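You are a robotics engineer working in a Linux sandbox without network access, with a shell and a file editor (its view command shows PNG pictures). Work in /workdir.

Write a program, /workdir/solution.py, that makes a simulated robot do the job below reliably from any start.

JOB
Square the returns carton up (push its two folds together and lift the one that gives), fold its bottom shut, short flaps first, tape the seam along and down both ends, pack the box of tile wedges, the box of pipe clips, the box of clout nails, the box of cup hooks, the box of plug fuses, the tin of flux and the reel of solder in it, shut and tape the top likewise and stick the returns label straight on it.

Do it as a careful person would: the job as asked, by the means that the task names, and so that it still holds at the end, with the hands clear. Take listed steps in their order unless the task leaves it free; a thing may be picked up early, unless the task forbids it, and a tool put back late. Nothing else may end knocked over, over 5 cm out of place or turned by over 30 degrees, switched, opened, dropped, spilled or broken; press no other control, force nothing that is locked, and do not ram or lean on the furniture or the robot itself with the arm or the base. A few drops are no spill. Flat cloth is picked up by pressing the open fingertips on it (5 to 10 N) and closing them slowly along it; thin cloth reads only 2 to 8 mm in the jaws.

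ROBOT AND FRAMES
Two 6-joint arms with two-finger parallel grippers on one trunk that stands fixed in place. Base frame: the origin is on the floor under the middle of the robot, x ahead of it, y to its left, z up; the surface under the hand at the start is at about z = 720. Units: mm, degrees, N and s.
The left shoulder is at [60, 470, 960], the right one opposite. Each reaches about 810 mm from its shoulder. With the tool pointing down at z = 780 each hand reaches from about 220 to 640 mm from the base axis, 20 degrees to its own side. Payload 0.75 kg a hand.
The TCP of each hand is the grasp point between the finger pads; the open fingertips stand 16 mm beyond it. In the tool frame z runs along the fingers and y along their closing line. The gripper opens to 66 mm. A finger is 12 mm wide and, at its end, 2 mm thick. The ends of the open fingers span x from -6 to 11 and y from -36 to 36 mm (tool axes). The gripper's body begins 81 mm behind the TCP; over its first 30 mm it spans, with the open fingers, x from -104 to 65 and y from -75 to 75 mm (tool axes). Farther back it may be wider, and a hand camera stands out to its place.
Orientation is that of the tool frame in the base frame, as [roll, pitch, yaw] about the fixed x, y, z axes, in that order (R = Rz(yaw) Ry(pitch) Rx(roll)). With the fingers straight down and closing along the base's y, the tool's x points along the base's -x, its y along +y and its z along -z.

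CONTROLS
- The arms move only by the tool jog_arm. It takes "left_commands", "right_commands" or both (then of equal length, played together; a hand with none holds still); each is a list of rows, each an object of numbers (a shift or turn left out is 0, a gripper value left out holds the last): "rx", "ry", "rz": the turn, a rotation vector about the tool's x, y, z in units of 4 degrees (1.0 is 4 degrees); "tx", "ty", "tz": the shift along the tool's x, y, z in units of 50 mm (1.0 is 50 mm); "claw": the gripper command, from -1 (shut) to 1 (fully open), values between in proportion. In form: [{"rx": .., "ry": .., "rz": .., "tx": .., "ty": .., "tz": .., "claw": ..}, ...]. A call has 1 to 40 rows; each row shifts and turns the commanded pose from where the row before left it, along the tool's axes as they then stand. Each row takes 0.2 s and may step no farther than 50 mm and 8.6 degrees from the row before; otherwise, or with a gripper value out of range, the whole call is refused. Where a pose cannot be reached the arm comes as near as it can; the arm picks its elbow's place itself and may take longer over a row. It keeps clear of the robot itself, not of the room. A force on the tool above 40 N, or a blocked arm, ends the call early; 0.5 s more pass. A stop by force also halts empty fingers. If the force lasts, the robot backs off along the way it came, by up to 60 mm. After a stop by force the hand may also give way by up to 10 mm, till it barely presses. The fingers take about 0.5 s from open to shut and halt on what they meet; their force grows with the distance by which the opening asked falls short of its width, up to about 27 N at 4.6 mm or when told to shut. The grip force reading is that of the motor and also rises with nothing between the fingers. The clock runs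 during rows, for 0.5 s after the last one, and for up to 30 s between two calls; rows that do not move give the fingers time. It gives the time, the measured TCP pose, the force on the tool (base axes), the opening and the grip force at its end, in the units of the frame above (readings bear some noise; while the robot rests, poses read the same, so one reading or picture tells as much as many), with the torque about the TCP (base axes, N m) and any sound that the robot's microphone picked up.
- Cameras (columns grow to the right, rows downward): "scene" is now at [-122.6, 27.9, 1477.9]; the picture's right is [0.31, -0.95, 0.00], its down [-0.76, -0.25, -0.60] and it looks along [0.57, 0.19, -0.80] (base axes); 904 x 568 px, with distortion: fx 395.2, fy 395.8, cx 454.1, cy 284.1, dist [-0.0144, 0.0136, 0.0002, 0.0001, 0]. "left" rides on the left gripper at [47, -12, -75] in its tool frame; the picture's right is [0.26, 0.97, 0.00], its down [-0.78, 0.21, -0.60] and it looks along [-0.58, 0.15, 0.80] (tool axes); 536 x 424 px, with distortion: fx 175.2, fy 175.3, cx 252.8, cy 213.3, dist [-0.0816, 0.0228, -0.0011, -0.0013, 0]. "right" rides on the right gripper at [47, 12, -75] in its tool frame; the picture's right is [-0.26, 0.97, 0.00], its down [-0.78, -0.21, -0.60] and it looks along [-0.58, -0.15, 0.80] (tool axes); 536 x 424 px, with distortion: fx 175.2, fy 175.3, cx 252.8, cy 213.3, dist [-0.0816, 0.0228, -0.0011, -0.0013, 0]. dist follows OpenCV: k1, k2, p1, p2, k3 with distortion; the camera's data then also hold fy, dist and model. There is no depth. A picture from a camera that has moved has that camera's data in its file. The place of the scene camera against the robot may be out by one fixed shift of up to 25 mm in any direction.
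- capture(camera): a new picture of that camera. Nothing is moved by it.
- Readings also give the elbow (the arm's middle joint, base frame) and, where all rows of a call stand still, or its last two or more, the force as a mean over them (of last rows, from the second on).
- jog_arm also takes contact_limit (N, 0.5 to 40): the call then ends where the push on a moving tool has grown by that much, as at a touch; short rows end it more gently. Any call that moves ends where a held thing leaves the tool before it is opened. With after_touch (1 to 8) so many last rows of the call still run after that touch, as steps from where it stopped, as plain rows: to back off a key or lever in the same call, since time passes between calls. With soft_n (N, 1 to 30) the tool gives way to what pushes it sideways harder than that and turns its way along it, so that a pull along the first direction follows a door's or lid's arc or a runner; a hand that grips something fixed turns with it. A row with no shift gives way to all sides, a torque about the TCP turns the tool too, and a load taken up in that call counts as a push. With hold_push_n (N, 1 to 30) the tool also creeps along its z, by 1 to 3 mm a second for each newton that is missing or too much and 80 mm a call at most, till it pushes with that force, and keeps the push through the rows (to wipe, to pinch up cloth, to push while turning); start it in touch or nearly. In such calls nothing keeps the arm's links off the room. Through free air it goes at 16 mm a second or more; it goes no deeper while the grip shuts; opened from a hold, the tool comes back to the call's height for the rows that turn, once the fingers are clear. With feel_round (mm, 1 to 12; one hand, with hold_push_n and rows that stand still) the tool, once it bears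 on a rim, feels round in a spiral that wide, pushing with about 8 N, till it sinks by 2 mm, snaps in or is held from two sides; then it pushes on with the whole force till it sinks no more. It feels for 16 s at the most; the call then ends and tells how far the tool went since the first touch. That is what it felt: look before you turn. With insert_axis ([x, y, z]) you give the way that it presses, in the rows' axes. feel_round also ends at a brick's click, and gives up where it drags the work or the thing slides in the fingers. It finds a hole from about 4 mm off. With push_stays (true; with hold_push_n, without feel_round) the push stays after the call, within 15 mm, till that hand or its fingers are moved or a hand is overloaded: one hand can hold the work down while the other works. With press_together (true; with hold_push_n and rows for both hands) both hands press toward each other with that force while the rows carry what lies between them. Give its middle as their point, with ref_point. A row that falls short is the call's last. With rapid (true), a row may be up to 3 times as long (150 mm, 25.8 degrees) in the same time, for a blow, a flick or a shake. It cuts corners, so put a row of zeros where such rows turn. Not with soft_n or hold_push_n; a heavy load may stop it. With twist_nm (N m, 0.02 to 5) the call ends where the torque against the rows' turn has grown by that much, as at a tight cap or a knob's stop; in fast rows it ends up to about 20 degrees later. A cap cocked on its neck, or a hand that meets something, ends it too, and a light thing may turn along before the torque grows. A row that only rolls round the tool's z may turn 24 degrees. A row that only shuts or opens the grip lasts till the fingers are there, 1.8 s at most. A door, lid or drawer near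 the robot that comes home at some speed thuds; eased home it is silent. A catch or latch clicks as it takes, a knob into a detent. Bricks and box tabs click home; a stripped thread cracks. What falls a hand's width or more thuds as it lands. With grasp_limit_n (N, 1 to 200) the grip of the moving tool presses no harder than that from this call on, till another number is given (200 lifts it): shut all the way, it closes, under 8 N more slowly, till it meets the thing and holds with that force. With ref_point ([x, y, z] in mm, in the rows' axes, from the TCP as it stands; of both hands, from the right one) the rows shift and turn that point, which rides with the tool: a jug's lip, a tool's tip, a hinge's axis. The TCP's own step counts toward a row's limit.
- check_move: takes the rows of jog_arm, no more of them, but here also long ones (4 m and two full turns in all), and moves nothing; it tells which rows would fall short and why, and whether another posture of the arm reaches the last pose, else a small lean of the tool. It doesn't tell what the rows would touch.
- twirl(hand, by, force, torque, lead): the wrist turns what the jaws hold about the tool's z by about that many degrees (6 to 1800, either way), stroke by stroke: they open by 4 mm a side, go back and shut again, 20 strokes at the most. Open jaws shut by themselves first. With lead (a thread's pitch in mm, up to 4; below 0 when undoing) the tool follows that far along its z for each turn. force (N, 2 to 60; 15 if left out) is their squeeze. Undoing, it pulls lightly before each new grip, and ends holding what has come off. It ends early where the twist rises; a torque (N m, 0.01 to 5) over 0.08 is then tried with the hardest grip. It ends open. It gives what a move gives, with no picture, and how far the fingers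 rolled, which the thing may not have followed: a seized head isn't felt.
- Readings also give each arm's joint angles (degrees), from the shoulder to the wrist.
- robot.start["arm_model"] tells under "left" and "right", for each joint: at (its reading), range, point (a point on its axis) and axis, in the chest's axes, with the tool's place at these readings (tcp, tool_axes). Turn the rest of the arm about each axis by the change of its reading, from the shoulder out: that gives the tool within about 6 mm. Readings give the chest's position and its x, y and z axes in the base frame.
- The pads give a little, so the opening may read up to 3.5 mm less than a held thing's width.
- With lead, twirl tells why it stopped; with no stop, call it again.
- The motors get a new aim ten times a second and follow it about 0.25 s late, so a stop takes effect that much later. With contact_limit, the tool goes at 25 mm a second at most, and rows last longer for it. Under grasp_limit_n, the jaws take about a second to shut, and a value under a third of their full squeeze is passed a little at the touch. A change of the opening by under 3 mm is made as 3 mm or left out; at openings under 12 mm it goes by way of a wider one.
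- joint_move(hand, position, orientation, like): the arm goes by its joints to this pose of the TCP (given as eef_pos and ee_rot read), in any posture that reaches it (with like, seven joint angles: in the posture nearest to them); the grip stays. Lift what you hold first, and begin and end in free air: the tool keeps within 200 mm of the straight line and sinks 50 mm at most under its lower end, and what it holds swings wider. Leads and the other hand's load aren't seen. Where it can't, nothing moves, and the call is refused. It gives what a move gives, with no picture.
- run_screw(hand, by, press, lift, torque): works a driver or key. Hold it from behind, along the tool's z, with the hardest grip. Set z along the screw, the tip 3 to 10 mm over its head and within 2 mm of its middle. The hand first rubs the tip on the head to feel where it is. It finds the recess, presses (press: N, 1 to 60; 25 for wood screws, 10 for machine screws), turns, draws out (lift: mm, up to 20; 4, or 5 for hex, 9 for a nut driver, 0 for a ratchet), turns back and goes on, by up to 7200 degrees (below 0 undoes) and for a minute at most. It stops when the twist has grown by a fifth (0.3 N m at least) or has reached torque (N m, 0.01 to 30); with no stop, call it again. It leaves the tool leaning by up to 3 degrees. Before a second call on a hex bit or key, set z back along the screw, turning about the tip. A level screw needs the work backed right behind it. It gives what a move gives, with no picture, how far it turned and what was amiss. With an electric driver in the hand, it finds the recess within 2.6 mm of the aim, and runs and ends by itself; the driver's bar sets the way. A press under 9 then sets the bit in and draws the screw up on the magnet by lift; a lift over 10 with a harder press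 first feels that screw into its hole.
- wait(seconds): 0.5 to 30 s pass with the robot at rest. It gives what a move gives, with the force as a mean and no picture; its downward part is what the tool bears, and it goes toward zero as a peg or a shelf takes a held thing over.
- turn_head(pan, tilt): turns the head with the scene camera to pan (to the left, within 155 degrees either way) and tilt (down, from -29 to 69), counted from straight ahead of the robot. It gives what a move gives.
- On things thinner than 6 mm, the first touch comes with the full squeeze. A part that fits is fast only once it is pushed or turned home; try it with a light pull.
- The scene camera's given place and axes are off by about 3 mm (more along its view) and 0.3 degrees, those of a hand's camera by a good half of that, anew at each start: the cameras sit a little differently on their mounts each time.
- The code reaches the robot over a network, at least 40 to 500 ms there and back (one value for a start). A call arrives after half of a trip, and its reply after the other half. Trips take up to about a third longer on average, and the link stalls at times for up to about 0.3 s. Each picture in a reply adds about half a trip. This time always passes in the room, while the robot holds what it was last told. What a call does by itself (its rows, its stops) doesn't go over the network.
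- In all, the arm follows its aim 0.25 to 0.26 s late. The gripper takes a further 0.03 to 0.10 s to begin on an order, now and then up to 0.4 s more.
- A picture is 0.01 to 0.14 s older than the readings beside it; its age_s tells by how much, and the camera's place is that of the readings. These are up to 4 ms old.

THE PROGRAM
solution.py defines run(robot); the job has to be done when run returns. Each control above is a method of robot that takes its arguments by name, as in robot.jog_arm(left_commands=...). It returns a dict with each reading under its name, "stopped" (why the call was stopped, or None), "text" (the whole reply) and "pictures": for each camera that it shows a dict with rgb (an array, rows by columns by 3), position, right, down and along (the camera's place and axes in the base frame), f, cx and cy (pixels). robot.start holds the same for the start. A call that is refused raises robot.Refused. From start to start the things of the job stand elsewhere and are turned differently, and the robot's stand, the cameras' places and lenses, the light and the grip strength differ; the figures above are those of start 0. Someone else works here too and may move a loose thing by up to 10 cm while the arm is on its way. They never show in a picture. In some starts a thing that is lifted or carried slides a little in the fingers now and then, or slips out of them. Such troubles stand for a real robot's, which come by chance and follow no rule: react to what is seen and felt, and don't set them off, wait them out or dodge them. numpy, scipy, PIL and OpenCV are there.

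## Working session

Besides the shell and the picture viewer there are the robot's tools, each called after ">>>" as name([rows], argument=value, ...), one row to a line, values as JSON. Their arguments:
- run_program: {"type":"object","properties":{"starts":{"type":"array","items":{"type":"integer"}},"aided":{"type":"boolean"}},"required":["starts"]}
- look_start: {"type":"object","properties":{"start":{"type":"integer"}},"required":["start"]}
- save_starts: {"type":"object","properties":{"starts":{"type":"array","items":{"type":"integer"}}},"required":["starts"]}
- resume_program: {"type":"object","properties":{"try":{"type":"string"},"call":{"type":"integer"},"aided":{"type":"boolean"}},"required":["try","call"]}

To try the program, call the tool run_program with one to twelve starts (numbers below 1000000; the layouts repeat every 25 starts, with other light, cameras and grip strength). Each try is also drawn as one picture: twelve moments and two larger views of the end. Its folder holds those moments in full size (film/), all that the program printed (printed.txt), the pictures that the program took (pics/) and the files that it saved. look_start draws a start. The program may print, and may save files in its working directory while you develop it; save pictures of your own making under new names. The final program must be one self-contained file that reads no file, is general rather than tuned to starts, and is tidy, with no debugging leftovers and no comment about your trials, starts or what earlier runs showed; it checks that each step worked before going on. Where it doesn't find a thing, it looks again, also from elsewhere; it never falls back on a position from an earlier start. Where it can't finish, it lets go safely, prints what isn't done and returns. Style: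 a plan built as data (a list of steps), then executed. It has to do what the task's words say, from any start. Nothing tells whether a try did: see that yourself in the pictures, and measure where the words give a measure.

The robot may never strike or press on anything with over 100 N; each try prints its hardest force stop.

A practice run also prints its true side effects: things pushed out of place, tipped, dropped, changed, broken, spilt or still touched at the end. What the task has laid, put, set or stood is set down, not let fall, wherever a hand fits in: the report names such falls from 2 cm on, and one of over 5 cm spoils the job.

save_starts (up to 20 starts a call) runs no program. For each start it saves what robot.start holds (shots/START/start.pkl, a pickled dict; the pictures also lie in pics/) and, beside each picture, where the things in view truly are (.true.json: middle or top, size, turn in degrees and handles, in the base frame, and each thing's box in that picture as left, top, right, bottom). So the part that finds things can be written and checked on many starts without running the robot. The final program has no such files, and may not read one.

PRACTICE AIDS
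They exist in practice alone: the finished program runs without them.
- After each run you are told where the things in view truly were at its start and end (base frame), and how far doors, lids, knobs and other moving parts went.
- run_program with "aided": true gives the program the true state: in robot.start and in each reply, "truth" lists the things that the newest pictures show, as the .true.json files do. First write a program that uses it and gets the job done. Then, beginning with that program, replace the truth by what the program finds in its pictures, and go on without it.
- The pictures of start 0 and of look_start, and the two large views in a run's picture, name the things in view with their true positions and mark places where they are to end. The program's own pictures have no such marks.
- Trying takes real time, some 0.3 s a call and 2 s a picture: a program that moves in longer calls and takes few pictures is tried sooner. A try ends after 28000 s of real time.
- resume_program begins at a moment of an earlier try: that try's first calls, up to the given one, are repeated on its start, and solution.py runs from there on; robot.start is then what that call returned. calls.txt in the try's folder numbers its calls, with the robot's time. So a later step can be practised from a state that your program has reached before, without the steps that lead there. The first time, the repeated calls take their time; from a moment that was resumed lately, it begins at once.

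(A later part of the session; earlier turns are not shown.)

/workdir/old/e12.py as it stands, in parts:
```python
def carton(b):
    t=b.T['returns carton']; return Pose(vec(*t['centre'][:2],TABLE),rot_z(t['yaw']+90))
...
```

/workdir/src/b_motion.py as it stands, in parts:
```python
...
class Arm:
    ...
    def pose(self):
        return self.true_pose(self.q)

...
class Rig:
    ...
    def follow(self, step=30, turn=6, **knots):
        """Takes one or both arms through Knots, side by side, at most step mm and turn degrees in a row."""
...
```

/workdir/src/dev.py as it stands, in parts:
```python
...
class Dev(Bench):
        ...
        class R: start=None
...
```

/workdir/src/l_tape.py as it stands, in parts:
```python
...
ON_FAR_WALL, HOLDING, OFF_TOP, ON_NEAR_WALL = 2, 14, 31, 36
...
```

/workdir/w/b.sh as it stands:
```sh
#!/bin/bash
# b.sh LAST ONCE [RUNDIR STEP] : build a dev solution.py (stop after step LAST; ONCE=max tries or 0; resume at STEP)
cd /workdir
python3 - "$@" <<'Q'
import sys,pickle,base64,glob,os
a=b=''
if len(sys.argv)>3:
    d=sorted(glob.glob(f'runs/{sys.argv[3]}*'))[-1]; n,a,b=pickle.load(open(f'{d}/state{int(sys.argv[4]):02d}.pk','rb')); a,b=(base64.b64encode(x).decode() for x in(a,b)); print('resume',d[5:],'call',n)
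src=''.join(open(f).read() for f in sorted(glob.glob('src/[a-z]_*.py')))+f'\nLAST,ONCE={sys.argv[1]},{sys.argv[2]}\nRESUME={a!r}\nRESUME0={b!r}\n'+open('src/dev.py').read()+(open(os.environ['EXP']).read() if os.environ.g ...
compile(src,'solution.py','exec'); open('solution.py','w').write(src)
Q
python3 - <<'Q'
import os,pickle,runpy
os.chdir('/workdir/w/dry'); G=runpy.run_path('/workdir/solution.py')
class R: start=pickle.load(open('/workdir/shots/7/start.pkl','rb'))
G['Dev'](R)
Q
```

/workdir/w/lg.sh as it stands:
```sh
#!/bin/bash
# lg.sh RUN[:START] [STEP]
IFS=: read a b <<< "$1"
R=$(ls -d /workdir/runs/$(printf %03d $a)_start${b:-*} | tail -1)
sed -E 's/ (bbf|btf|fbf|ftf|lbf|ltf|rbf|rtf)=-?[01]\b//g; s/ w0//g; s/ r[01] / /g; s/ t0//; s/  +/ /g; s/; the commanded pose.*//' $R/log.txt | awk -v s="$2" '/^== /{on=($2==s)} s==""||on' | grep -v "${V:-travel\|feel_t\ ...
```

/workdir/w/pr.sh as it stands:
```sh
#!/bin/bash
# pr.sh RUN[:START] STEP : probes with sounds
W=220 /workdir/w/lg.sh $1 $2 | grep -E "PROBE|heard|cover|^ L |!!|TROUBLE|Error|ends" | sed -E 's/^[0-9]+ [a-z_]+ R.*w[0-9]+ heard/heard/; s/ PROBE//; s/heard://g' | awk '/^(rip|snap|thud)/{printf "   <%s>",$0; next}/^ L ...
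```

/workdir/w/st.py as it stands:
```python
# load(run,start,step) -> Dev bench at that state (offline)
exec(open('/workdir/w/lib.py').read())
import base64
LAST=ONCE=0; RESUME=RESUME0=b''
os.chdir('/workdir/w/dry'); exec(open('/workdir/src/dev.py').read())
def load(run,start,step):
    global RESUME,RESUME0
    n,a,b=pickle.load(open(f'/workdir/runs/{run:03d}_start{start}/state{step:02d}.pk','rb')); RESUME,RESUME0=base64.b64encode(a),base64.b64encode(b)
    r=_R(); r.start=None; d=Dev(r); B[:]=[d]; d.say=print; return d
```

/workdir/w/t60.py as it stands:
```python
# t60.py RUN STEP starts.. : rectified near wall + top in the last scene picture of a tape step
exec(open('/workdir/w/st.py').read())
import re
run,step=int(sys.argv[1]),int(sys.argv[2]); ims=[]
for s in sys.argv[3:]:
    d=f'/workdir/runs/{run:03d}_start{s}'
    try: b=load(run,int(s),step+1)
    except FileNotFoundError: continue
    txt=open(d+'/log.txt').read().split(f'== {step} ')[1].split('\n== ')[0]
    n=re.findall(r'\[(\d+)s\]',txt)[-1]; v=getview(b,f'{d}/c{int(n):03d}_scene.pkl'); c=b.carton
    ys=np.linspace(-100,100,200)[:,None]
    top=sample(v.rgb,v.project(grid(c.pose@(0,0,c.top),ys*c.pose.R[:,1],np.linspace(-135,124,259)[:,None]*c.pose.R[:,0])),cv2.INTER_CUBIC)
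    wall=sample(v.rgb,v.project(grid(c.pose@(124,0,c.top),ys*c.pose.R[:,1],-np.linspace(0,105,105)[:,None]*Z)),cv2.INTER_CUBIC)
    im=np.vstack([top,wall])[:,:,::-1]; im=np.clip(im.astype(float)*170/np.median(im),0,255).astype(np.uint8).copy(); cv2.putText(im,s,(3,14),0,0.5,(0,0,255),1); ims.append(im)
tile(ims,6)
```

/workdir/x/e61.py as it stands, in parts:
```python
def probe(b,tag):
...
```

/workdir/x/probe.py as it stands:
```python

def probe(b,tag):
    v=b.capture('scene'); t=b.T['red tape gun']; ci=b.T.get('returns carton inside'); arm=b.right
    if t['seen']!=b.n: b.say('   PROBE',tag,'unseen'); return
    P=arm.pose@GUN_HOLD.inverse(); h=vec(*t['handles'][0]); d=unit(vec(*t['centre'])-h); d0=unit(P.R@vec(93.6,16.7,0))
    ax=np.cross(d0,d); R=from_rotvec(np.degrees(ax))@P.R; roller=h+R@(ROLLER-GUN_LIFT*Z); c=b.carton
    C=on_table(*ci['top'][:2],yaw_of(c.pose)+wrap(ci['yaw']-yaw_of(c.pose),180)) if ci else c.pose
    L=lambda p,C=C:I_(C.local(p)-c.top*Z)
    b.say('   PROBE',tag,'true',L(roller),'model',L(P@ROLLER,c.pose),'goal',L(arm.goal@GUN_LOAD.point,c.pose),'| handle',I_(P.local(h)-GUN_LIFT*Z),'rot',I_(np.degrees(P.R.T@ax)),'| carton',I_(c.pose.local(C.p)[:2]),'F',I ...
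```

```bash
cd /workdir; diff old/l_tape_ctx15.py src/l_tape.py | grep '^<' | cut -c1-200; python3 w/t60.py 101 6 141 147 140 143 142 146; W=150 w/lg.sh 101:143 6 | head -40
```

```text
< # The knots of the tape's way at which the roller has met the far wall, has left it, holds the flaps and meets the near wall.
< ON_FAR_WALL, ON_TOP, HOLDING, ON_NEAR_WALL = 3, 10, 15, 35
< def tape_stations(carton, blocks, depth):
<     """Up the far wall from a depth, along the top, down the near wall, and there the blade tipped into the tape."""
<     at, steep, flat = partial(roller_station, carton, blocks), range(80, 96, 5), range(22, 39, 4)
<     way = [at(-136 - gap, -depth, steep, (force, 0), 88) for gap, force in ((25, 0), (8, 0), (0, 6))]
<     way += [at(x, 12, range(22, 86, 4), (1.5, -min(9, (x + 132) / 4.5)), 55, range(-8, 9, 4)) for x in range(-114, 115, 12)]
<     way += [at(x, z, flat, push, 28) for x, z, push in (
<         (130, 12, (2, -5)), (148, 10, (3, -1)), (150, -5, (2, -2)), (140, -15, (0, -2)), (137, -20, (-7, -2)),
<         (137, -32, (-7, -2)), (137, -depth, (-7, -2)))]
<         way.append(at(125 + max(12, 24.5 * s - 11 * c), -depth, (slope,), (-5, 0)))
<     return way + [at(x, z, (58,)) for x, z in ((145, -depth), (172, -depth), (175, 40))]
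<     """The open left jaws press both long flaps shut at the near end."""
<     return [Station(tips_at(carton.pose @ (95, 0, carton.top + up), R), OPEN, -force * Z, blocks, carton.walls(), np.abs(yaws) / 60)
<     gun.pose = bench.confirm(gun, bench.peek('right', gun.pose @ gun.middle))
< def felt(bench, knots, axis):
<     """The right hand's further knots, shifted by how far along an axis the roller has met the carton from where it should."""
<     arm = bench.right
<     miss = (arm.pose @ GUN_LOAD.point - arm.goal @ GUN_LOAD.point) @ axis
<     return moved('right', knots, 0.8 * np.clip(miss, -10, 10) * axis)
<     seam, blocks = carton.pose.R[:, 0], bench.things(bench.gun)
<     stations = tape_stations(carton, blocks, 56 if carton.top == BOTTOM_UP else 43)
<     run = bench.plan('right', stations, turn=11, beside=[None], load=GUN_LOAD)
<     first, second = (bench.swept('right', knots, GUN_LOAD) for knots in (run.knots[:HOLDING], run.knots[HOLDING - 1:]))
<         bench.heard = ''
<         bench.tread([run], 1, ON_FAR_WALL, 5, 3)
<         bench.follow(5, 3, right=felt(bench, run.knots[ON_FAR_WALL:ON_TOP], seam) + run.knots[ON_TOP:HOLDING])
<         if 'rip' not in bench.heard:
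<             raise Trouble('the tape has not caught on the carton')
<                 Way(bench.left.goal.shifted(carton.pose.R @ (30, -70, 50)), SHUT)):
<     bench.tread([run], HOLDING, ON_NEAR_WALL, 6, 3)
<     bench.follow(5, 3, right=felt(bench, run.knots[ON_NEAR_WALL:], seam))
< def tape_cover(view, origin, along, across):
<     """The share of a line on the carton along which the picture is more orange than to both sides of it."""
<         samples = Samples(view, origin + along[:, None] + np.array(offsets)[:, None] * across)
<     seam, across = carton.pose.R[:, 0], carton.pose.R[:, 1]
<     if tape_cover(view, carton.pose @ (0, 0, carton.top), np.arange(-108, 109, 6)[:, None] * seam, across) < 0.9:
(364, 1200, 3)
== 6 tape the bottom n=140 t=496 cpu=68
 [141s] C 416,1,856 y161 t90 bbf=53 bw=92 lbf=89 rbf=91
 carton 387,-77,162 -> 387,-77,162 q0.82
144 tape L 313,-53,919 e -2,0,-1 F 0,0,19 w66
 hand sees tape gun q0.66 387,-395,6 -> 386,-394,6 err 4,4,1
 hand sees tape gun q0.42 386,-394,6 -> 403,-391,6 err 21,7,1
151 take_gun R 435,-390,741 e -2,-1,1 F -1,0,2 w50
153 take_gun R 460,-390,809 e -1,-1,0 F 1,1,-6 w22
 [154s] bbf=90 bw=92 fbf=90 lbf=90 rbf=91 rw=88
157 start_tape R 533,-115,1049 e -3,1,-1 F 10,1,-5 w22
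158 start_tape R 528,-115,1049 e -2,0,-2 F 11,1,-4 w22 heard:rip
160 start_tape R 351,-56,1071 e -3,0,-3 F 0,-3,2 w22 heard:rip, rip, rip heard:rip
161 bear R 351,-55,1071 e -3,1,0 F 0,0,4 w22
162 tape L 313,-54,919 e -2,-1,-1 F 0,2,5 w66
163 tape L 313,-55,961 e -3,-2,1 F 0,0,-3 w66
164 tape L 286,31,969 e 1,0,-1 F 1,-5,0
166 tape L 431,-10,927 e 0,-2,4 F 1,-1,20
168 end_tape R 98,27,983 e -5,0,1 F -6,2,-1 w22 heard:rip, rip, rip, rip, rip, rip heard:rip
169 bear R 99,26,980 e 0,-2,-2 F -4,-1,-3 w22
170 end_tape R 100,25,967 e 1,-3,1 F -7,2,-2 w22 heard:rip
172 end_tape R 150,11,1125 e 0,0,2 F 0,1,-7 w22 heard:rip, snap
173 tape L 431,-7,961 e 0,1,0 F 0,-1,-1
176 put_back R 440,-391,746 e 3,-1,6 F 1,0,1 w22
177 put_back R 440,-391,745 e 3,-1,5 F 2,-1,4 w22
179 put_back R 426,-392,818 e -2,-2,1 F 3,1,-2 w50
 [181s] C 416,0,856 y162 t90 bbf=90 bw=92 lbf=90 rbf=91
 carton 387,-77,162 -> 389,-78,162 q0.89
 cover 1.00
 cover 1.00
 cover 1.00
```

View /workdir/w/m.jpg

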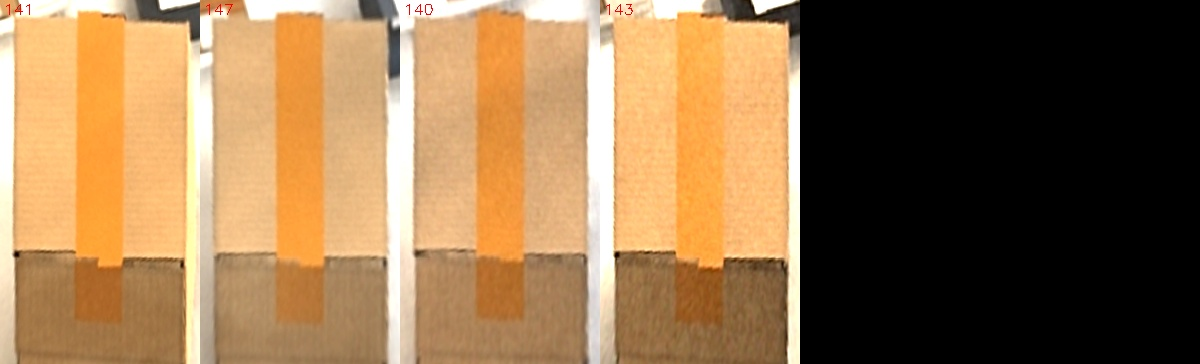

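```bash
cd /workdir; python3 w/z.py 101:141 3 400 420 400,-80,900 197 241 2>&1 | tail -2; cat w/t60.py | head -30; for s in 137 140 142 146 147; do echo "#$s"; W=130 w/lg.sh 101:$s 6 | grep -E "start_tape|bear|end_tape|cover|!!" | head -14; done
```

```text
(400, 1200, 3)
# t60.py RUN STEP starts.. : rectified near wall + top in the last scene picture of a tape step
exec(open('/workdir/w/st.py').read())
import re
run,step=int(sys.argv[1]),int(sys.argv[2]); ims=[]
for s in sys.argv[3:]:
    d=f'/workdir/runs/{run:03d}_start{s}'
    try: b=load(run,int(s),step+1)
    except FileNotFoundError: continue
    txt=open(d+'/log.txt').read().split(f'== {step} ')[1].split('\n== ')[0]
    n=re.findall(r'\[(\d+)s\]',txt)[-1]; v=getview(b,f'{d}/c{int(n):03d}_scene.pkl'); c=b.carton
    ys=np.linspace(-100,100,200)[:,None]
    top=sample(v.rgb,v.project(grid(c.pose@(0,0,c.top),ys*c.pose.R[:,1],np.linspace(-135,124,259)[:,None]*c.pose.R[:,0])),cv2.INTER_CUBIC)
    wall=sample(v.rgb,v.project(grid(c.pose@(124,0,c.top),ys*c.pose.R[:,1],-np.linspace(0,105,105)[:,None]*Z)),cv2.INTER_CUBIC)
    im=np.vstack([top,wall])[:,:,::-1]; im=np.clip(im.astype(float)*170/np.median(im),0,255).astype(np.uint8).copy(); cv2.putText(im,s,(3,14),0,0.5,(0,0,255),1); ims.append(im)
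tile(ims,6)
#137
170 start_tape R 519,-100,1046 e -10,9,-3 r2 F 9,3,-2 w23
171 start_tape R 515,-100,1046 e -8,7,-5 r2 F 10,4,-5 w23
172 start_tape R 511,-100,1047 e -6,5,-4 r2 F 9,3,-3 w23
173 start_tape R 508,-101,1049 e -3,3,-3 r2 F 10,2,-3 w23
174 start_tape R 504,-100,1049 e -2,3,-4 r2 F 11,1,-3 w23 heard:rip
176 start_tape R 353,-50,1071 e -4,2,-7 F 1,1,0 w23
177 bear R 352,-50,1072 e -5,3,0 F 1,2,7 w23
184 end_tape R 106,33,979 e 9,-2,-2 F -4,2,-1 w22 heard:snap
185 bear R 106,31,977 e 2,-1,-5 F -6,7,-5 w22
186 end_tape R 108,31,965 e 5,-2,-1 F -6,3,-1 w22
187 bear R 108,31,965 e 1,-1,-1 F -6,4,-3 w22
189 end_tape R 156,14,1124 e -1,0,1 F 1,2,-7 w22
!! tape the bottom: stopped in row 32 (right hand): the force on the tool passed its limit at 52 N (the readings are from after th
!! tape the bottom: the right hand cannot reach [ 594. 26. 1051.]
#140
176 start_tape R 522,-100,1047 e -7,8,-3 r2 F 10,2,-4 w22
177 start_tape R 516,-99,1048 e -6,8,-3 r2 F 9,2,-4 w22
178 start_tape R 512,-99,1049 e -5,6,-3 r2 F 10,3,-5 w23 heard:rip
180 start_tape R 342,-50,1067 e -3,2,-6 r2 F -1,-3,2 w22 heard:rip, rip heard:rip
181 bear R 336,-48,1061 e -8,4,-4 F -1,0,4 w23
182 bear R 335,-47,1059 e -9,5,-3 F 0,3,6 w23
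189 end_tape R 96,27,980 e 2,0,-2 F -5,2,-1 w21 heard:snap
190 end_tape R 95,28,968 e 2,1,2 F -5,2,-2 w21
192 end_tape R 142,12,1122 e -2,1,-1 F 0,1,-6 w21
 cover 0.16
!! tape the bottom: the tape does not cover the seam
219 start_tape R 524,-102,1048 e -6,6,-2 r2 F 8,1,-4 w22
220 start_tape R 520,-100,1048 e -4,6,-3 r2 F 11,2,-5 w22
221 start_tape R 514,-99,1049 e -4,6,-2 r2 F 11,2,-4 w23
#142
156 start_tape R 513,-95,1048 e -3,5,-2 r2 F 10,2,-4 w22 heard:rip
158 start_tape R 331,-46,1070 e -1,1,-5 r2 F 0,-4,1 w22 heard:rip, rip
159 bear R 327,-44,1066 e -6,4,-2 F -1,1,6 w22
166 end_tape R 87,25,983 e 9,0,1 F -4,3,-1 w22 heard:snap
167 bear R 87,25,982 e 2,2,0 F -9,7,-2 w22
168 end_tape R 84,27,973 e -1,4,7 r4 F -8,5,4 w22
170 end_tape R 136,10,1125 e 0,2,1 F 0,2,-8 w22
 cover 0.00
!! tape the bottom: the tape does not cover the seam
!! tape the bottom: the right hand cannot reach [152. 131. 998.]
!! tape the bottom: the right hand cannot reach [ 582. 20. 1051.]
!! tape the bottom: the right hand cannot reach [ 366. 286. 1022.]
!! tape the bottom: the left hand cannot reach [524. 13. 828.]
!! FAILED at 6
#146
170 start_tape R 525,-96,1045 e -9,9,-5 r2 F 10,3,-4 w22
171 start_tape R 518,-93,1046 e -10,9,-4 r2 F 9,3,-4 w22
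172 start_tape R 514,-93,1048 e -8,8,-4 r2 F 10,4,-4 w23
173 start_tape R 511,-94,1049 e -5,5,-4 r2 F 10,2,-4 w23
174 start_tape R 507,-94,1049 e -3,4,-4 F 11,4,-4 w23 heard:rip
176 start_tape R 345,-48,1064 e -4,1,-7 r2 F -1,-4,1 w23
177 bear R 340,-43,1059 e -9,6,-4 F -1,2,7 w23
178 bear R 340,-43,1056 e -9,6,-3 F 0,1,6 w24
185 end_tape R 101,26,980 e 4,-1,-2 F -5,1,-2 w22 heard:snap
186 bear R 105,25,979 e 6,-1,-3 F -5,2,-2 w22
187 bear R 105,25,978 e 2,1,-4 F -6,6,-5 w22
188 end_tape R 107,25,964 e 4,0,-1 F -4,3,-1 w22
190 end_tape R 152,11,1122 e -2,1,-2 F 1,0,-7 w22
 cover 0.34
#147
158 start_tape R 526,-111,1045 e -3,6,-5 r2 F 10,1,-3 w22
159 start_tape R 523,-110,1045 e -1,4,-5 r2 F 10,1,-4 w22
160 start_tape R 518,-108,1046 e -1,4,-5 F 10,1,-3 w22
161 start_tape R 511,-107,1047 e -1,4,-6 F 10,1,-4 w23
162 start_tape R 506,-109,1049 e -1,-1,-5 F 9,0,-7 w23 heard:rip
164 start_tape R 348,-50,1066 e -2,0,-5 F 0,-4,2 w22 heard:rip, rip heard:rip, rip
165 bear R 346,-47,1064 e -4,3,-2 F 1,1,3 w22
172 end_tape R 99,40,983 e -2,0,1 F -6,2,0 w22 heard:snap heard:rip
173 end_tape R 100,40,968 e -1,0,2 F -6,3,0 w22
175 end_tape R 150,23,1118 e -1,0,-6 F 1,2,-7 w22
 cover 0.17
!! tape the bottom: the tape does not cover the seam
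200 start_tape R 525,-111,1044 e -5,6,-6 F 10,1,-4 w22
201 start_tape R 522,-111,1045 e -2,4,-5 F 10,1,-4 w22
```

View /workdir/w/m.jpg

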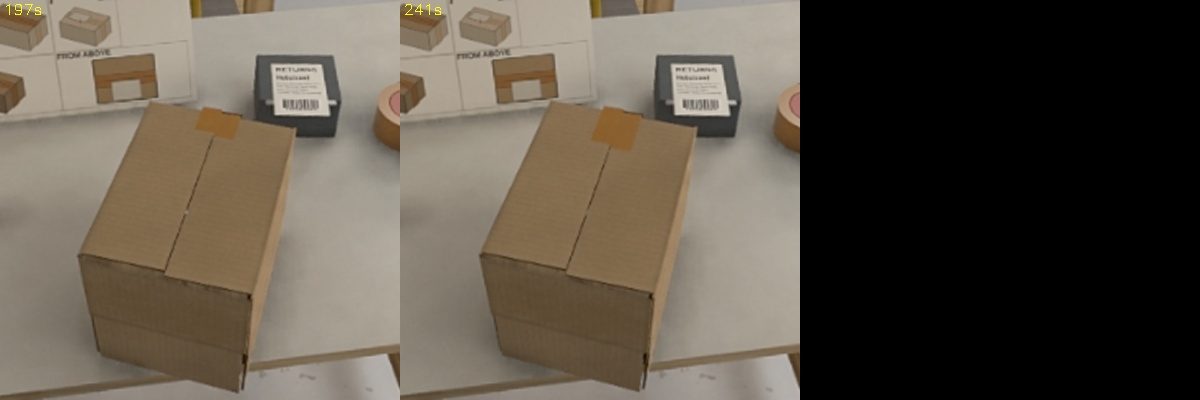

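```bash
cd /workdir; cat x/probe.py > x/e61.py; cat >> x/e61.py <<'Q'

_bear=bear
def bear(b,knots,axis):
    probe(b,'bear0'); r=_bear(b,knots,axis); probe(b,'bear1'); return r
def end_tape(b,knots):
    seam, wall = b.carton.pose.R[:, 0], ON_NEAR_WALL - HOLDING
    probe(b,'steady')
    for a,c in ((1,3),(3,7),(7,12),(12,17),(17,wall+1)):
        b.follow(6,3,right=knots[a:c]); probe(b,'top%d'%c)
    knots = bear(b, knots[wall:], -seam)
    b.follow(5, 3, right=knots[1:2])
    b.follow(5, 3, right=bear(b, knots[1:], -seam)[1:])
Q
EXP=x/e61.py w/b.sh 6 1
```

```text
(no output)
```

>>> run_program(starts=[141,140,142], aided=true)

```text
start 141: the program ran to its end; ended at 408 s after 139 calls; force stops 0; side effects: none; picture: runs/102_start141/film.png
truly, at the start (base frame, mm): box of tile wedges middle [465.0, 189.0, 738.0], turned 95.0 degrees; returns carton inside top [440.0, -3.0, 808.0], turned -103.0 degrees; box of pipe clips middle [465.0, 290.0, 737.0], turned 89.0 degrees; box of clout nails middle [584.0, 360.0, 736.0], turned -86.0 degrees; box of cup hooks middle [390.0, 379.0, 734.0], turned -78.0 degrees; box of plug fuses middle [669.0, 128.0, 731.0], turned 16.0 degrees; tin of flux middle [565.0, 212.0, 737.0], turned 63.0 degrees; reel of solder middle [665.0, 318.0, 734.0], turned 141.0 degrees; returns label middle [688.0, -267.0, 795.0], turned -99.0 degrees; returns carton back bottom flap middle [355.0, -158.0, 732.0], turned to 0.0 degrees (shut 90.0, open 0.0); returns carton front bottom flap middle [392.0, 8.0, 722.0], turned to 0.0 degrees (shut 90.0, open 0.0); returns carton left bottom flap middle [403.0, 41.0, 729.0], turned to 0.0 degrees (shut 90.0, open 0.0); returns carton back wall middle [447.0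, -179.0, 732.0], turned to 178.0 degrees (shut 90.0, open 0.0); returns carton left wall middle [491.0, 21.0, 729.0], turned to 2.0 degrees (shut 90.0, open 0.0); returns carton back top flap middle [538.0, -199.0, 732.0], turned to 0.0 degrees (shut 90.0, open 0.0); returns carton front top flap middle [575.0, -33.0, 722.0], turned to 0.0 degrees (shut 90.0, open 0.0)
truly, at the end (base frame, mm): returns carton middle [370.0, 61.0, 856.0], turned 157.0 degrees; box of tile wedges middle [483.0, 386.0, 738.0], turned 168.0 degrees; returns carton inside top [336.0, -19.0, 901.0], turned 157.0 degrees; box of pipe clips middle [465.0, 290.0, 737.0], turned 89.0 degrees; box of clout nails middle [584.0, 360.0, 736.0], turned -86.0 degrees; box of cup hooks middle [390.0, 379.0, 734.0], turned -78.0 degrees; box of plug fuses middle [629.0, 272.0, 731.0], turned 4.0 degrees; tin of flux middle [565.0, 212.0, 737.0], turned 63.0 degrees; reel of solder middle [665.0, 319.0, 734.0], turned 140.0 degrees; returns label middle [688.0, -267.0, 795.0], turned -99.0 degrees; returns carton back bottom flap middle [287.0, -93.0, 950.0], turned to -1.4 degrees (shut 90.0, open 0.0); returns carton front bottom flap middle [370.0, 62.0, 950.0], turned to -0.8 degrees (shut 90.0, open 0.0); returns carton back wall middle [287.0, -92.0, 856.0], turned to 95.7 degrees (shut 90.0, open 0.0); red tape gun middle [605.0, -434.0, 749.0], turned -5.0 degrees; returns carton left bottom flap middle [439.0, -62.0, 946.0], turned to 1.7 degrees (shut 90.0, open 0.0)
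truly, parts that move: returns carton back bottom flap turns from 90 (shut) to 0 (open) degrees: 0 at the start, -4.8 to 0 on the way, -1.4 at the end; returns carton front bottom flap turns from 90 (shut) to 0 (open) degrees: 0 at the start, -0.8 to 0.1 on the way, -0.8 at the end; returns carton left bottom flap turns from 90 (shut) to 0 (open) degrees: 0 at the start, -5.5 to 3.5 on the way, 1.7 at the end; returns carton back wall turns from 90 (shut) to 0 (open) degrees: 178 at the start, 45 to 178 on the way, 95.7 at the end; returns carton left wall turns from 90 (shut) to 0 (open) degrees: 2 at the start, 2 to 135 on the way, 82 at the end; returns carton back top flap turns from 90 (shut) to 0 (open) degrees: 0 at the start, -0.5 to 4.3 on the way, 0.9 at the end; returns carton front top flap turns from 90 (shut) to 0 (open) degrees: 0 at the start, 0 to 0 on the way, 0 at the end; returns carton right bottom flap turns from 90 (shut) to 0 (open) degrees: -0 at the start, -0 to 24.5 on the way, 19.7 at the end
fold the bottom shut: a flap does not go down
FAILED at 5

start 140: the program ran to its end; ended at 722 s after 221 calls; force stops 0; side effects: none; picture: runs/102_start140/film.png
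truly, at the start (base frame, mm): box of tile wedges middle [451.0, 180.0, 738.0], turned -92.0 degrees; returns carton inside top [375.0, -99.0, 808.0], turned -83.0 degrees; box of pipe clips middle [295.0, 149.0, 737.0], turned 84.0 degrees; box of clout nails middle [360.0, 250.0, 736.0], turned -52.0 degrees; box of cup hooks middle [540.0, 240.0, 734.0], turned -95.0 degrees; box of plug fuses middle [493.0, 84.0, 731.0], turned -50.0 degrees; tin of flux middle [600.0, 119.0, 737.0], turned 157.0 degrees; reel of solder middle [648.0, -125.0, 734.0], turned 95.0 degrees; returns label middle [666.0, -359.0, 795.0], turned -75.0 degrees; returns carton left bottom flap middle [326.0, -69.0, 729.0], turned to 0.0 degrees (shut 90.0, open 0.0); returns carton front bottom flap middle [326.0, -104.0, 722.0], turned to 0.0 degrees (shut 90.0, open 0.0); returns carton left wall middle [415.0, -59.0, 729.0], turned to 2.0 degrees (shut 90.0, open 0.0); returns carton back bottom flap middle [346.0, -273.0, 732.0], turned to 0.0 degrees (shut 90.0, open 0.0); returns carton back wall middle [439.0, -262.0, 732.0], turned to 178.0 degrees (shut 90.0, open 0.0); returns carton left top flap middle [504.0, -48.0, 729.0], turned to 0.0 degrees (shut 90.0, open 0.0); returns carton front top flap middle [512.0, -83.0, 722.0], turned to 0.0 degrees (shut 90.0, open 0.0)
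truly, at the end (base frame, mm): returns carton middle [410.0, 14.0, 856.0], turned 164.0 degrees; box of tile wedges middle [451.0, 180.0, 738.0], turned -92.0 degrees; returns carton inside top [386.0, -69.0, 901.0], turned 164.0 degrees; box of pipe clips middle [635.0, 264.0, 737.0], turned 160.0 degrees; box of clout nails middle [360.0, 250.0, 736.0], turned -52.0 degrees; box of cup hooks middle [540.0, 240.0, 734.0], turned -95.0 degrees; box of plug fuses middle [295.0, 209.0, 731.0], turned -48.0 degrees; tin of flux middle [600.0, 119.0, 737.0], turned 157.0 degrees; reel of solder middle [648.0, -125.0, 734.0], turned 95.0 degrees; returns label middle [666.0, -359.0, 795.0], turned -75.0 degrees; returns carton left wall middle [500.0, -102.0, 856.0], turned to 87.8 degrees (shut 90.0, open 0.0); returns carton left bottom flap middle [459.0, -88.0, 903.0], turned to 90.2 degrees (shut 90.0, open 0.0); returns carton left top flap middle [500.0, -102.0, 767.0], turned to 0.0 degrees (shut 90.0, open 0.0); returns carton back bottom flap middle [368.0, -109.0, 907.0], turned to 89.9 degrees (shut 90.0, open 0.0); returns carton back wall middle [356.0, -151.0, 856.0], turned to 92.2 degrees (shut 90.0, open 0.0); returns carton front bottom flap middle [398.0, -27.0, 907.0], turned to 90.3 degrees (shut 90.0, open 0.0)
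truly, parts that move: returns carton left bottom flap turns from 90 (shut) to 0 (open) degrees: 0 at the start, 0 to 147.8 on the way, 90.2 at the end; returns carton front bottom flap turns from 90 (shut) to 0 (open) degrees: 0 at the start, -1.5 to 90.3 on the way, 90.3 at the end; returns carton left wall turns from 90 (shut) to 0 (open) degrees: 2 at the start, 2 to 135 on the way, 87.8 at the end; returns carton back bottom flap turns from 90 (shut) to 0 (open) degrees: 0 at the start, -4.8 to 90.3 on the way, 89.9 at the end; returns carton back wall turns from 90 (shut) to 0 (open) degrees: 178 at the start, 45 to 178 on the way, 92.2 at the end; returns carton left top flap turns from 90 (shut) to 0 (open) degrees: 0 at the start, 0 to 0 on the way, 0 at the end; returns carton front top flap turns from 90 (shut) to 0 (open) degrees: 0 at the start, -0.7 to 0 on the way, -0.7 at the end; returns carton back top flap turns from 90 (shut) to 0 (open) degrees: 0 at the start, 0 to 1.6 on the way, 0.2 at the end
done

start 142: the program ran to its end; ended at 579 s after 201 calls; force stops 0; side effects: none; picture: runs/102_start142/film.png
truly, at the start (base frame, mm): returns carton middle [393.0, 6.0, 722.0], turned -85.0 degrees; box of tile wedges middle [541.0, 310.0, 738.0], turned 14.0 degrees; returns carton inside top [349.0, 2.0, 808.0], turned -85.0 degrees; box of pipe clips middle [304.0, 206.0, 737.0], turned 12.0 degrees; box of clout nails middle [447.0, 200.0, 736.0], turned -147.0 degrees; box of cup hooks middle [313.0, 322.0, 734.0], turned 59.0 degrees; box of plug fuses middle [615.0, 91.0, 731.0], turned -62.0 degrees; tin of flux middle [546.0, 208.0, 737.0], turned 135.0 degrees; reel of solder middle [663.0, 191.0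, 734.0], turned -93.0 degrees; returns label middle [654.0, -297.0, 795.0], turned -85.0 degrees; returns carton front bottom flap middle [300.0, -2.0, 722.0], turned to 0.0 degrees (shut 90.0, open 0.0); returns carton left bottom flap middle [300.0, 33.0, 729.0], turned to 0.0 degrees (shut 90.0, open 0.0); returns carton back bottom flap middle [314.0, -172.0, 732.0], turned to 0.0 degrees (shut 90.0, open 0.0); returns carton left wall middle [390.0, 41.0, 729.0], turned to 2.0 degrees (shut 90.0, open 0.0); returns carton back wall middle [407.0, -164.0, 732.0], turned to 178.0 degrees (shut 90.0, open 0.0); returns carton left top flap middle [480.0, 48.0, 729.0], turned to 0.0 degrees (shut 90.0, open 0.0)
truly, at the end (base frame, mm): returns carton middle [420.0, -154.0, 856.0], turned -146.0 degrees; box of tile wedges middle [541.0, 310.0, 738.0], turned 14.0 degrees; box of pipe clips middle [304.0, 206.0, 737.0], turned 12.0 degrees; box of clout nails middle [435.0, 275.0, 736.0], turned 153.0 degrees; box of cup hooks middle [313.0, 322.0, 734.0], turned 59.0 degrees; box of plug fuses middle [615.0, 91.0, 731.0], turned -62.0 degrees; tin of flux middle [546.0, 208.0, 737.0], turned 135.0 degrees; reel of solder middle [663.0, 191.0, 734.0], turned -93.0 degrees; returns label middle [656.0, -300.0, 795.0], turned -82.0 degrees; returns carton right bottom flap middle [403.0, -273.0, 901.0], turned to 92.3 degrees (shut 90.0, open 0.0); returns carton right wall middle [366.0, -296.0, 856.0], turned to 88.3 degrees (shut 90.0, open 0.0); returns carton back bottom flap middle [494.0, -272.0, 933.0], turned to 53.5 degrees (shut 90.0, open 0.0); returns carton back wall middle [514.0, -300.0, 856.0], turned to 91.7 degrees (shut 90.0, open 0.0); returns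 carton front bottom flap middle [439.0, -182.0, 934.0], turned to 51.7 degrees (shut 90.0, open 0.0); returns carton right top flap middle [366.0, -296.0, 767.0], turned to -0.0 degrees (shut 90.0, open 0.0); returns carton left bottom flap middle [531.0, -182.0, 904.0], turned to 88.6 degrees (shut 90.0, open 0.0)
truly, parts that move: returns carton front bottom flap turns from 90 (shut) to 0 (open) degrees: 0 at the start, -1.5 to 90.3 on the way, 51.7 at the end; returns carton left bottom flap turns from 90 (shut) to 0 (open) degrees: 0 at the start, 0 to 145.1 on the way, 88.6 at the end; returns carton back bottom flap turns from 90 (shut) to 0 (open) degrees: 0 at the start, -5.3 to 90.3 on the way, 53.5 at the end; returns carton left wall turns from 90 (shut) to 0 (open) degrees: 2 at the start, 2 to 135 on the way, 88.3 at the end; returns carton back wall turns from 90 (shut) to 0 (open) degrees: 178 at the start, 45 to 178 on the way, 91.7 at the end; returns carton left top flap turns from 90 (shut) to 0 (open) degrees: 0 at the start, 0 to 0 on the way, -0 at the end; returns carton front top flap turns from 90 (shut) to 0 (open) degrees: 0 at the start, -0.1 to 0.8 on the way, 0.8 at the end; returns carton back top flap turns from 90 (shut) to 0 (open) degrees: 0 at the start, -1.2 to 2 on the way, -1.2 at the end
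tape the bottom: stopped in row 32 (right hand): the arm was blocked; the commanded pose is now the measured one
FAILED at 6
```

```bash
cd /workdir; for s in 141 140 142; do echo "#$s"; w/pr.sh 102:$s 6; done
```

```text
#141

#140
   <rip>   <rip, rip, rip rip, rip>
 bear0 true -80,-12,12 model -57,-1,-2 goal -65,0,7 | handle 10,-1,1 rot -1,4,8 | carton -11,-2 F 0,0,0 w23.1
 bear1 true -79,-15,12 model -56,-3,-3 goal -64,1,-1 | handle 11,-1,1 rot -1,4,9 | carton -11,-2 F -1,-1,6 w23.1
 steady true -80,-15,12 model -54,-2,-5 goal -64,1,-1 | handle 11,-1,1 rot -1,4,10 | carton -11,-1 F 0,-1,5 w23.5
 top3 true -64,-15,12 model -37,-3,-2 goal -41,0,0 | handle 9,-1,1 rot -1,3,10 | carton -11,-1 F -1,0,2 w23.5   <rip>
 top7 true -23,-9,13 model 6,1,-3 goal 7,1,0 | handle 9,0,1 rot -1,3,10 | carton -11,-1 F -2,-4,5 w23.5   <rip, rip>
 top12 true 37,-7,12 model 66,2,-3 goal 67,1,0 | handle 10,-1,0 rot 0,2,10 | carton -11,-1 F -2,-1,3 w23.5   <rip, rip>
 top17 true 96,-8,12 model 126,-1,-3 goal 127,1,0 | handle 9,-1,0 rot 0,2,10 | carton -11,-1 F -2,3,2 w23.5   <rip, rip>
 top23 true 138,2,-23 model 141,-2,-21 goal 137,0,-16 | handle 13,0,0 rot 0,-1,1 | carton -11,-1 F 6,-1,-2 w22.1
 bear0 true 138,4,-23 model 141,-2,-21 goal 137,0,-16 | handle 13,0,0 rot 0,-2,1 | carton -11,-1 F 6,-1,-2 w22.1
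 bear1 true 138,2,-22 model 140,-1,-21 goal 140,0,-16 | handle 13,0,0 rot 0,-1,1 | carton -11,0 F 3,2,-3 w22.1
 bear0 true 138,4,-35 model 140,-1,-35 goal 140,0,-32 | handle 13,-1,-1 rot 0,-1,1 | carton -11,0 F 6,-1,-2 w22.1
 bear1 true 139,4,-37 model 140,-1,-35 goal 140,0,-32 | handle 13,-1,-1 rot 0,-1,1 | carton -11,0 F 6,-1,-2 w22.1   <rip, snap>
 cover 1.00
 cover 1.00
 cover 1.00

#142
   <rip>   <rip>
 bear0 true -80,16,12 model -61,-1,-1 goal -66,0,9 | handle 1,-4,-1 rot 1,-4,7 | carton 0,1 F -1,3,2 w22.2
 bear1 true -79,13,12 model -60,-4,-4 goal -66,1,-2 | handle 1,-5,-2 rot 1,-5,7 | carton 0,1 F 1,-1,7 w22.3
 steady true -81,13,13 model -60,-4,-5 goal -66,1,-2 | handle 1,-6,-1 rot 1,-5,8 | carton 0,2 F 1,-1,4 w22.3
 top3 true -63,20,12 model -40,-2,-3 goal -42,1,-2 | handle 1,-5,-2 rot 1,-7,8 | carton 0,2 F -1,0,1 w22.6   <snap>
 top7 true -19,22,12 model 5,0,-4 goal 6,1,-2 | handle 1,-6,-3 rot 1,-7,8 | carton 0,2 F -2,-4,3 w22.6
 top12 true 41,24,12 model 64,1,-4 goal 65,1,-2 | handle 0,-5,-2 rot 1,-7,8 | carton 0,2 F 0,0,4 w22.6
 top17 true 100,21,12 model 125,0,-5 goal 125,1,-2 | handle 0,-5,-2 rot 1,-7,8 | carton 0,2 F -2,2,3 w22.6
 top23 true 131,30,-10 model 130,-1,-16 goal 137,0,-16 | handle 1,2,-4 rot 2,-9,1 | carton -1,2 F 7,-2,0 w21.6
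 bear0 true 131,30,-10 model 130,-1,-16 goal 137,0,-16 | handle 1,2,-4 rot 2,-9,1 | carton -1,2 F 7,-2,0 w21.6
 bear1 true 132,28,-10 model 130,-3,-15 goal 132,0,-16 | handle 1,2,-4 rot 2,-10,1 | carton -1,2 F 10,-3,-1 w21.6
 bear0 true 131,27,-8 model 129,-8,-16 goal 132,0,-32 | handle 1,2,-5 rot 2,-12,1 | carton -1,4 F 8,-2,3 w21.6
 bear1 true 131,27,-9 model 128,-7,-16 goal 129,0,-32 | handle 1,2,-6 rot 2,-12,1 | carton -1,4 F 10,-2,2 w21.6
 TROUBLE stopped in row 32 (right hand): the arm was blocked
!! tape the bottom: stopped in row 32 (right hand): the arm was blocked
!! FAILED at 6
```

```bash
cd /workdir; W=120 w/lg.sh 102:142 6 | grep -E "^ \[|take_gun|start_tape" | cut -c1-60 | head -12; ls runs/102_start142/*.pkl | tail -22 | xargs -n1 basename | tr '\n' ' '; cat w/z.py
```

```text
 [141s] C 406,13,856 y163 t90 bbf=53 btf=2 bw=92 lbf=89 rbf=
151 take_gun R 506,-503,740 e -1,1,0 F -8,1,9 w50
153 take_gun R 530,-502,805 e -1,2,-4 F 2,0,-6 w22
 [154s] bbf=90 bw=92 fbf=90 lbf=90 rbf=92 rw=88
156 start_tape R 528,-99,1046 e -3,7,-4 F 10,1,-3 w22
157 start_tape R 523,-100,1047 e -2,4,-4 F 10,2,-4 w22 heard
159 start_tape R 347,-47,1067 e -1,2,-7 F 0,-3,2 w22 heard:r
 [160s] C 406,13,856 y163 t90 bbf=90 bw=92 fbf=90 rbf=92 rw=
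 [163s] bbf=90 bw=92 fbf=90 lbf=91 rbf=92 rw=88
 [169s] C 406,12,856 y163 t90 bbf=90 fbf=88 lbf=91 lw=88 rbf
 [171s] C 406,12,856 y163 t90 bbf=90 fbf=89 lbf=91 lw=88 rbf
 [173s] C 406,12,856 y163 t90 bbf=90 fbf=90 lbf=91 lw=88 rbf
c112_scene.pkl c113_scene.pkl c125_scene.pkl c130_scene.pkl c139_scene.pkl c140_scene.pkl c141_scene.pkl c147_right.pkl c150_right.pkl c154_scene.pkl c160_scene.pkl c163_scene.pkl c169_scene.pkl c171_scene.pkl c173_scene.pkl c175_scene.pkl c177_scene.pkl c179_scene.pkl c180_scene.pkl c182_scene.pkl c184_scene.pkl c186_scene.pkl # z.py RUN[:start] cols px width point|gun|left|right pats... : upright zoomed views -> w/m.jpg ; a pat like 5:216 switches the start
exec(open('/workdir/w/lib.py').read())
def zoom(v,P,width,px,g=0.7):
    d=unit(P-v.pose.p); r=unit(np.cross(d,Z)); dn=np.cross(d,r); a=np.linspace(-width/2,width/2,px)[:,None]
    im=sample(v.rgb,v.project(grid(P,a*r,a*dn)),cv2.INTER_CUBIC)[:,:,::-1]; im=(255*(im/255.)**g).astype(np.uint8).copy()
    cv2.putText(im,f'{v.n}{v.camera[0]}',(3,14),0,0.5,(0,255,255),1); return im
if __name__=='__main__':
    run,cols,px,width,pt=sys.argv[1],int(sys.argv[2]),int(sys.argv[3]),float(sys.argv[4]),sys.argv[5]; rig=fakerig(); ims=[]
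    rn,_,st=run.partition(':')
    for pat in sys.argv[6:]:
        if ':' in pat: st,pat=pat.split(':')
        d=f'/workdir/runs/{int(rn):03d}_start{st}' if st else int(rn)
        for v in getviews(rig,d,'%03d_*'%int(pat) if pat.isdigit() else pat):
            if pt.startswith('gun'):
                P=rig.right.true_pose(v.joints['right'])@tips_at((60,0,-22),rot_y(-32)@DOWN).inverse()@(225,-24,0)
            elif pt in SIDES: P=rig.arms[pt].true_pose(v.joints[pt])@(0,0,16)
            else: P=vec(*map(float,pt.split(',')))
            ims.append(zoom(v,P,width,px))
    tile(ims,cols)
```

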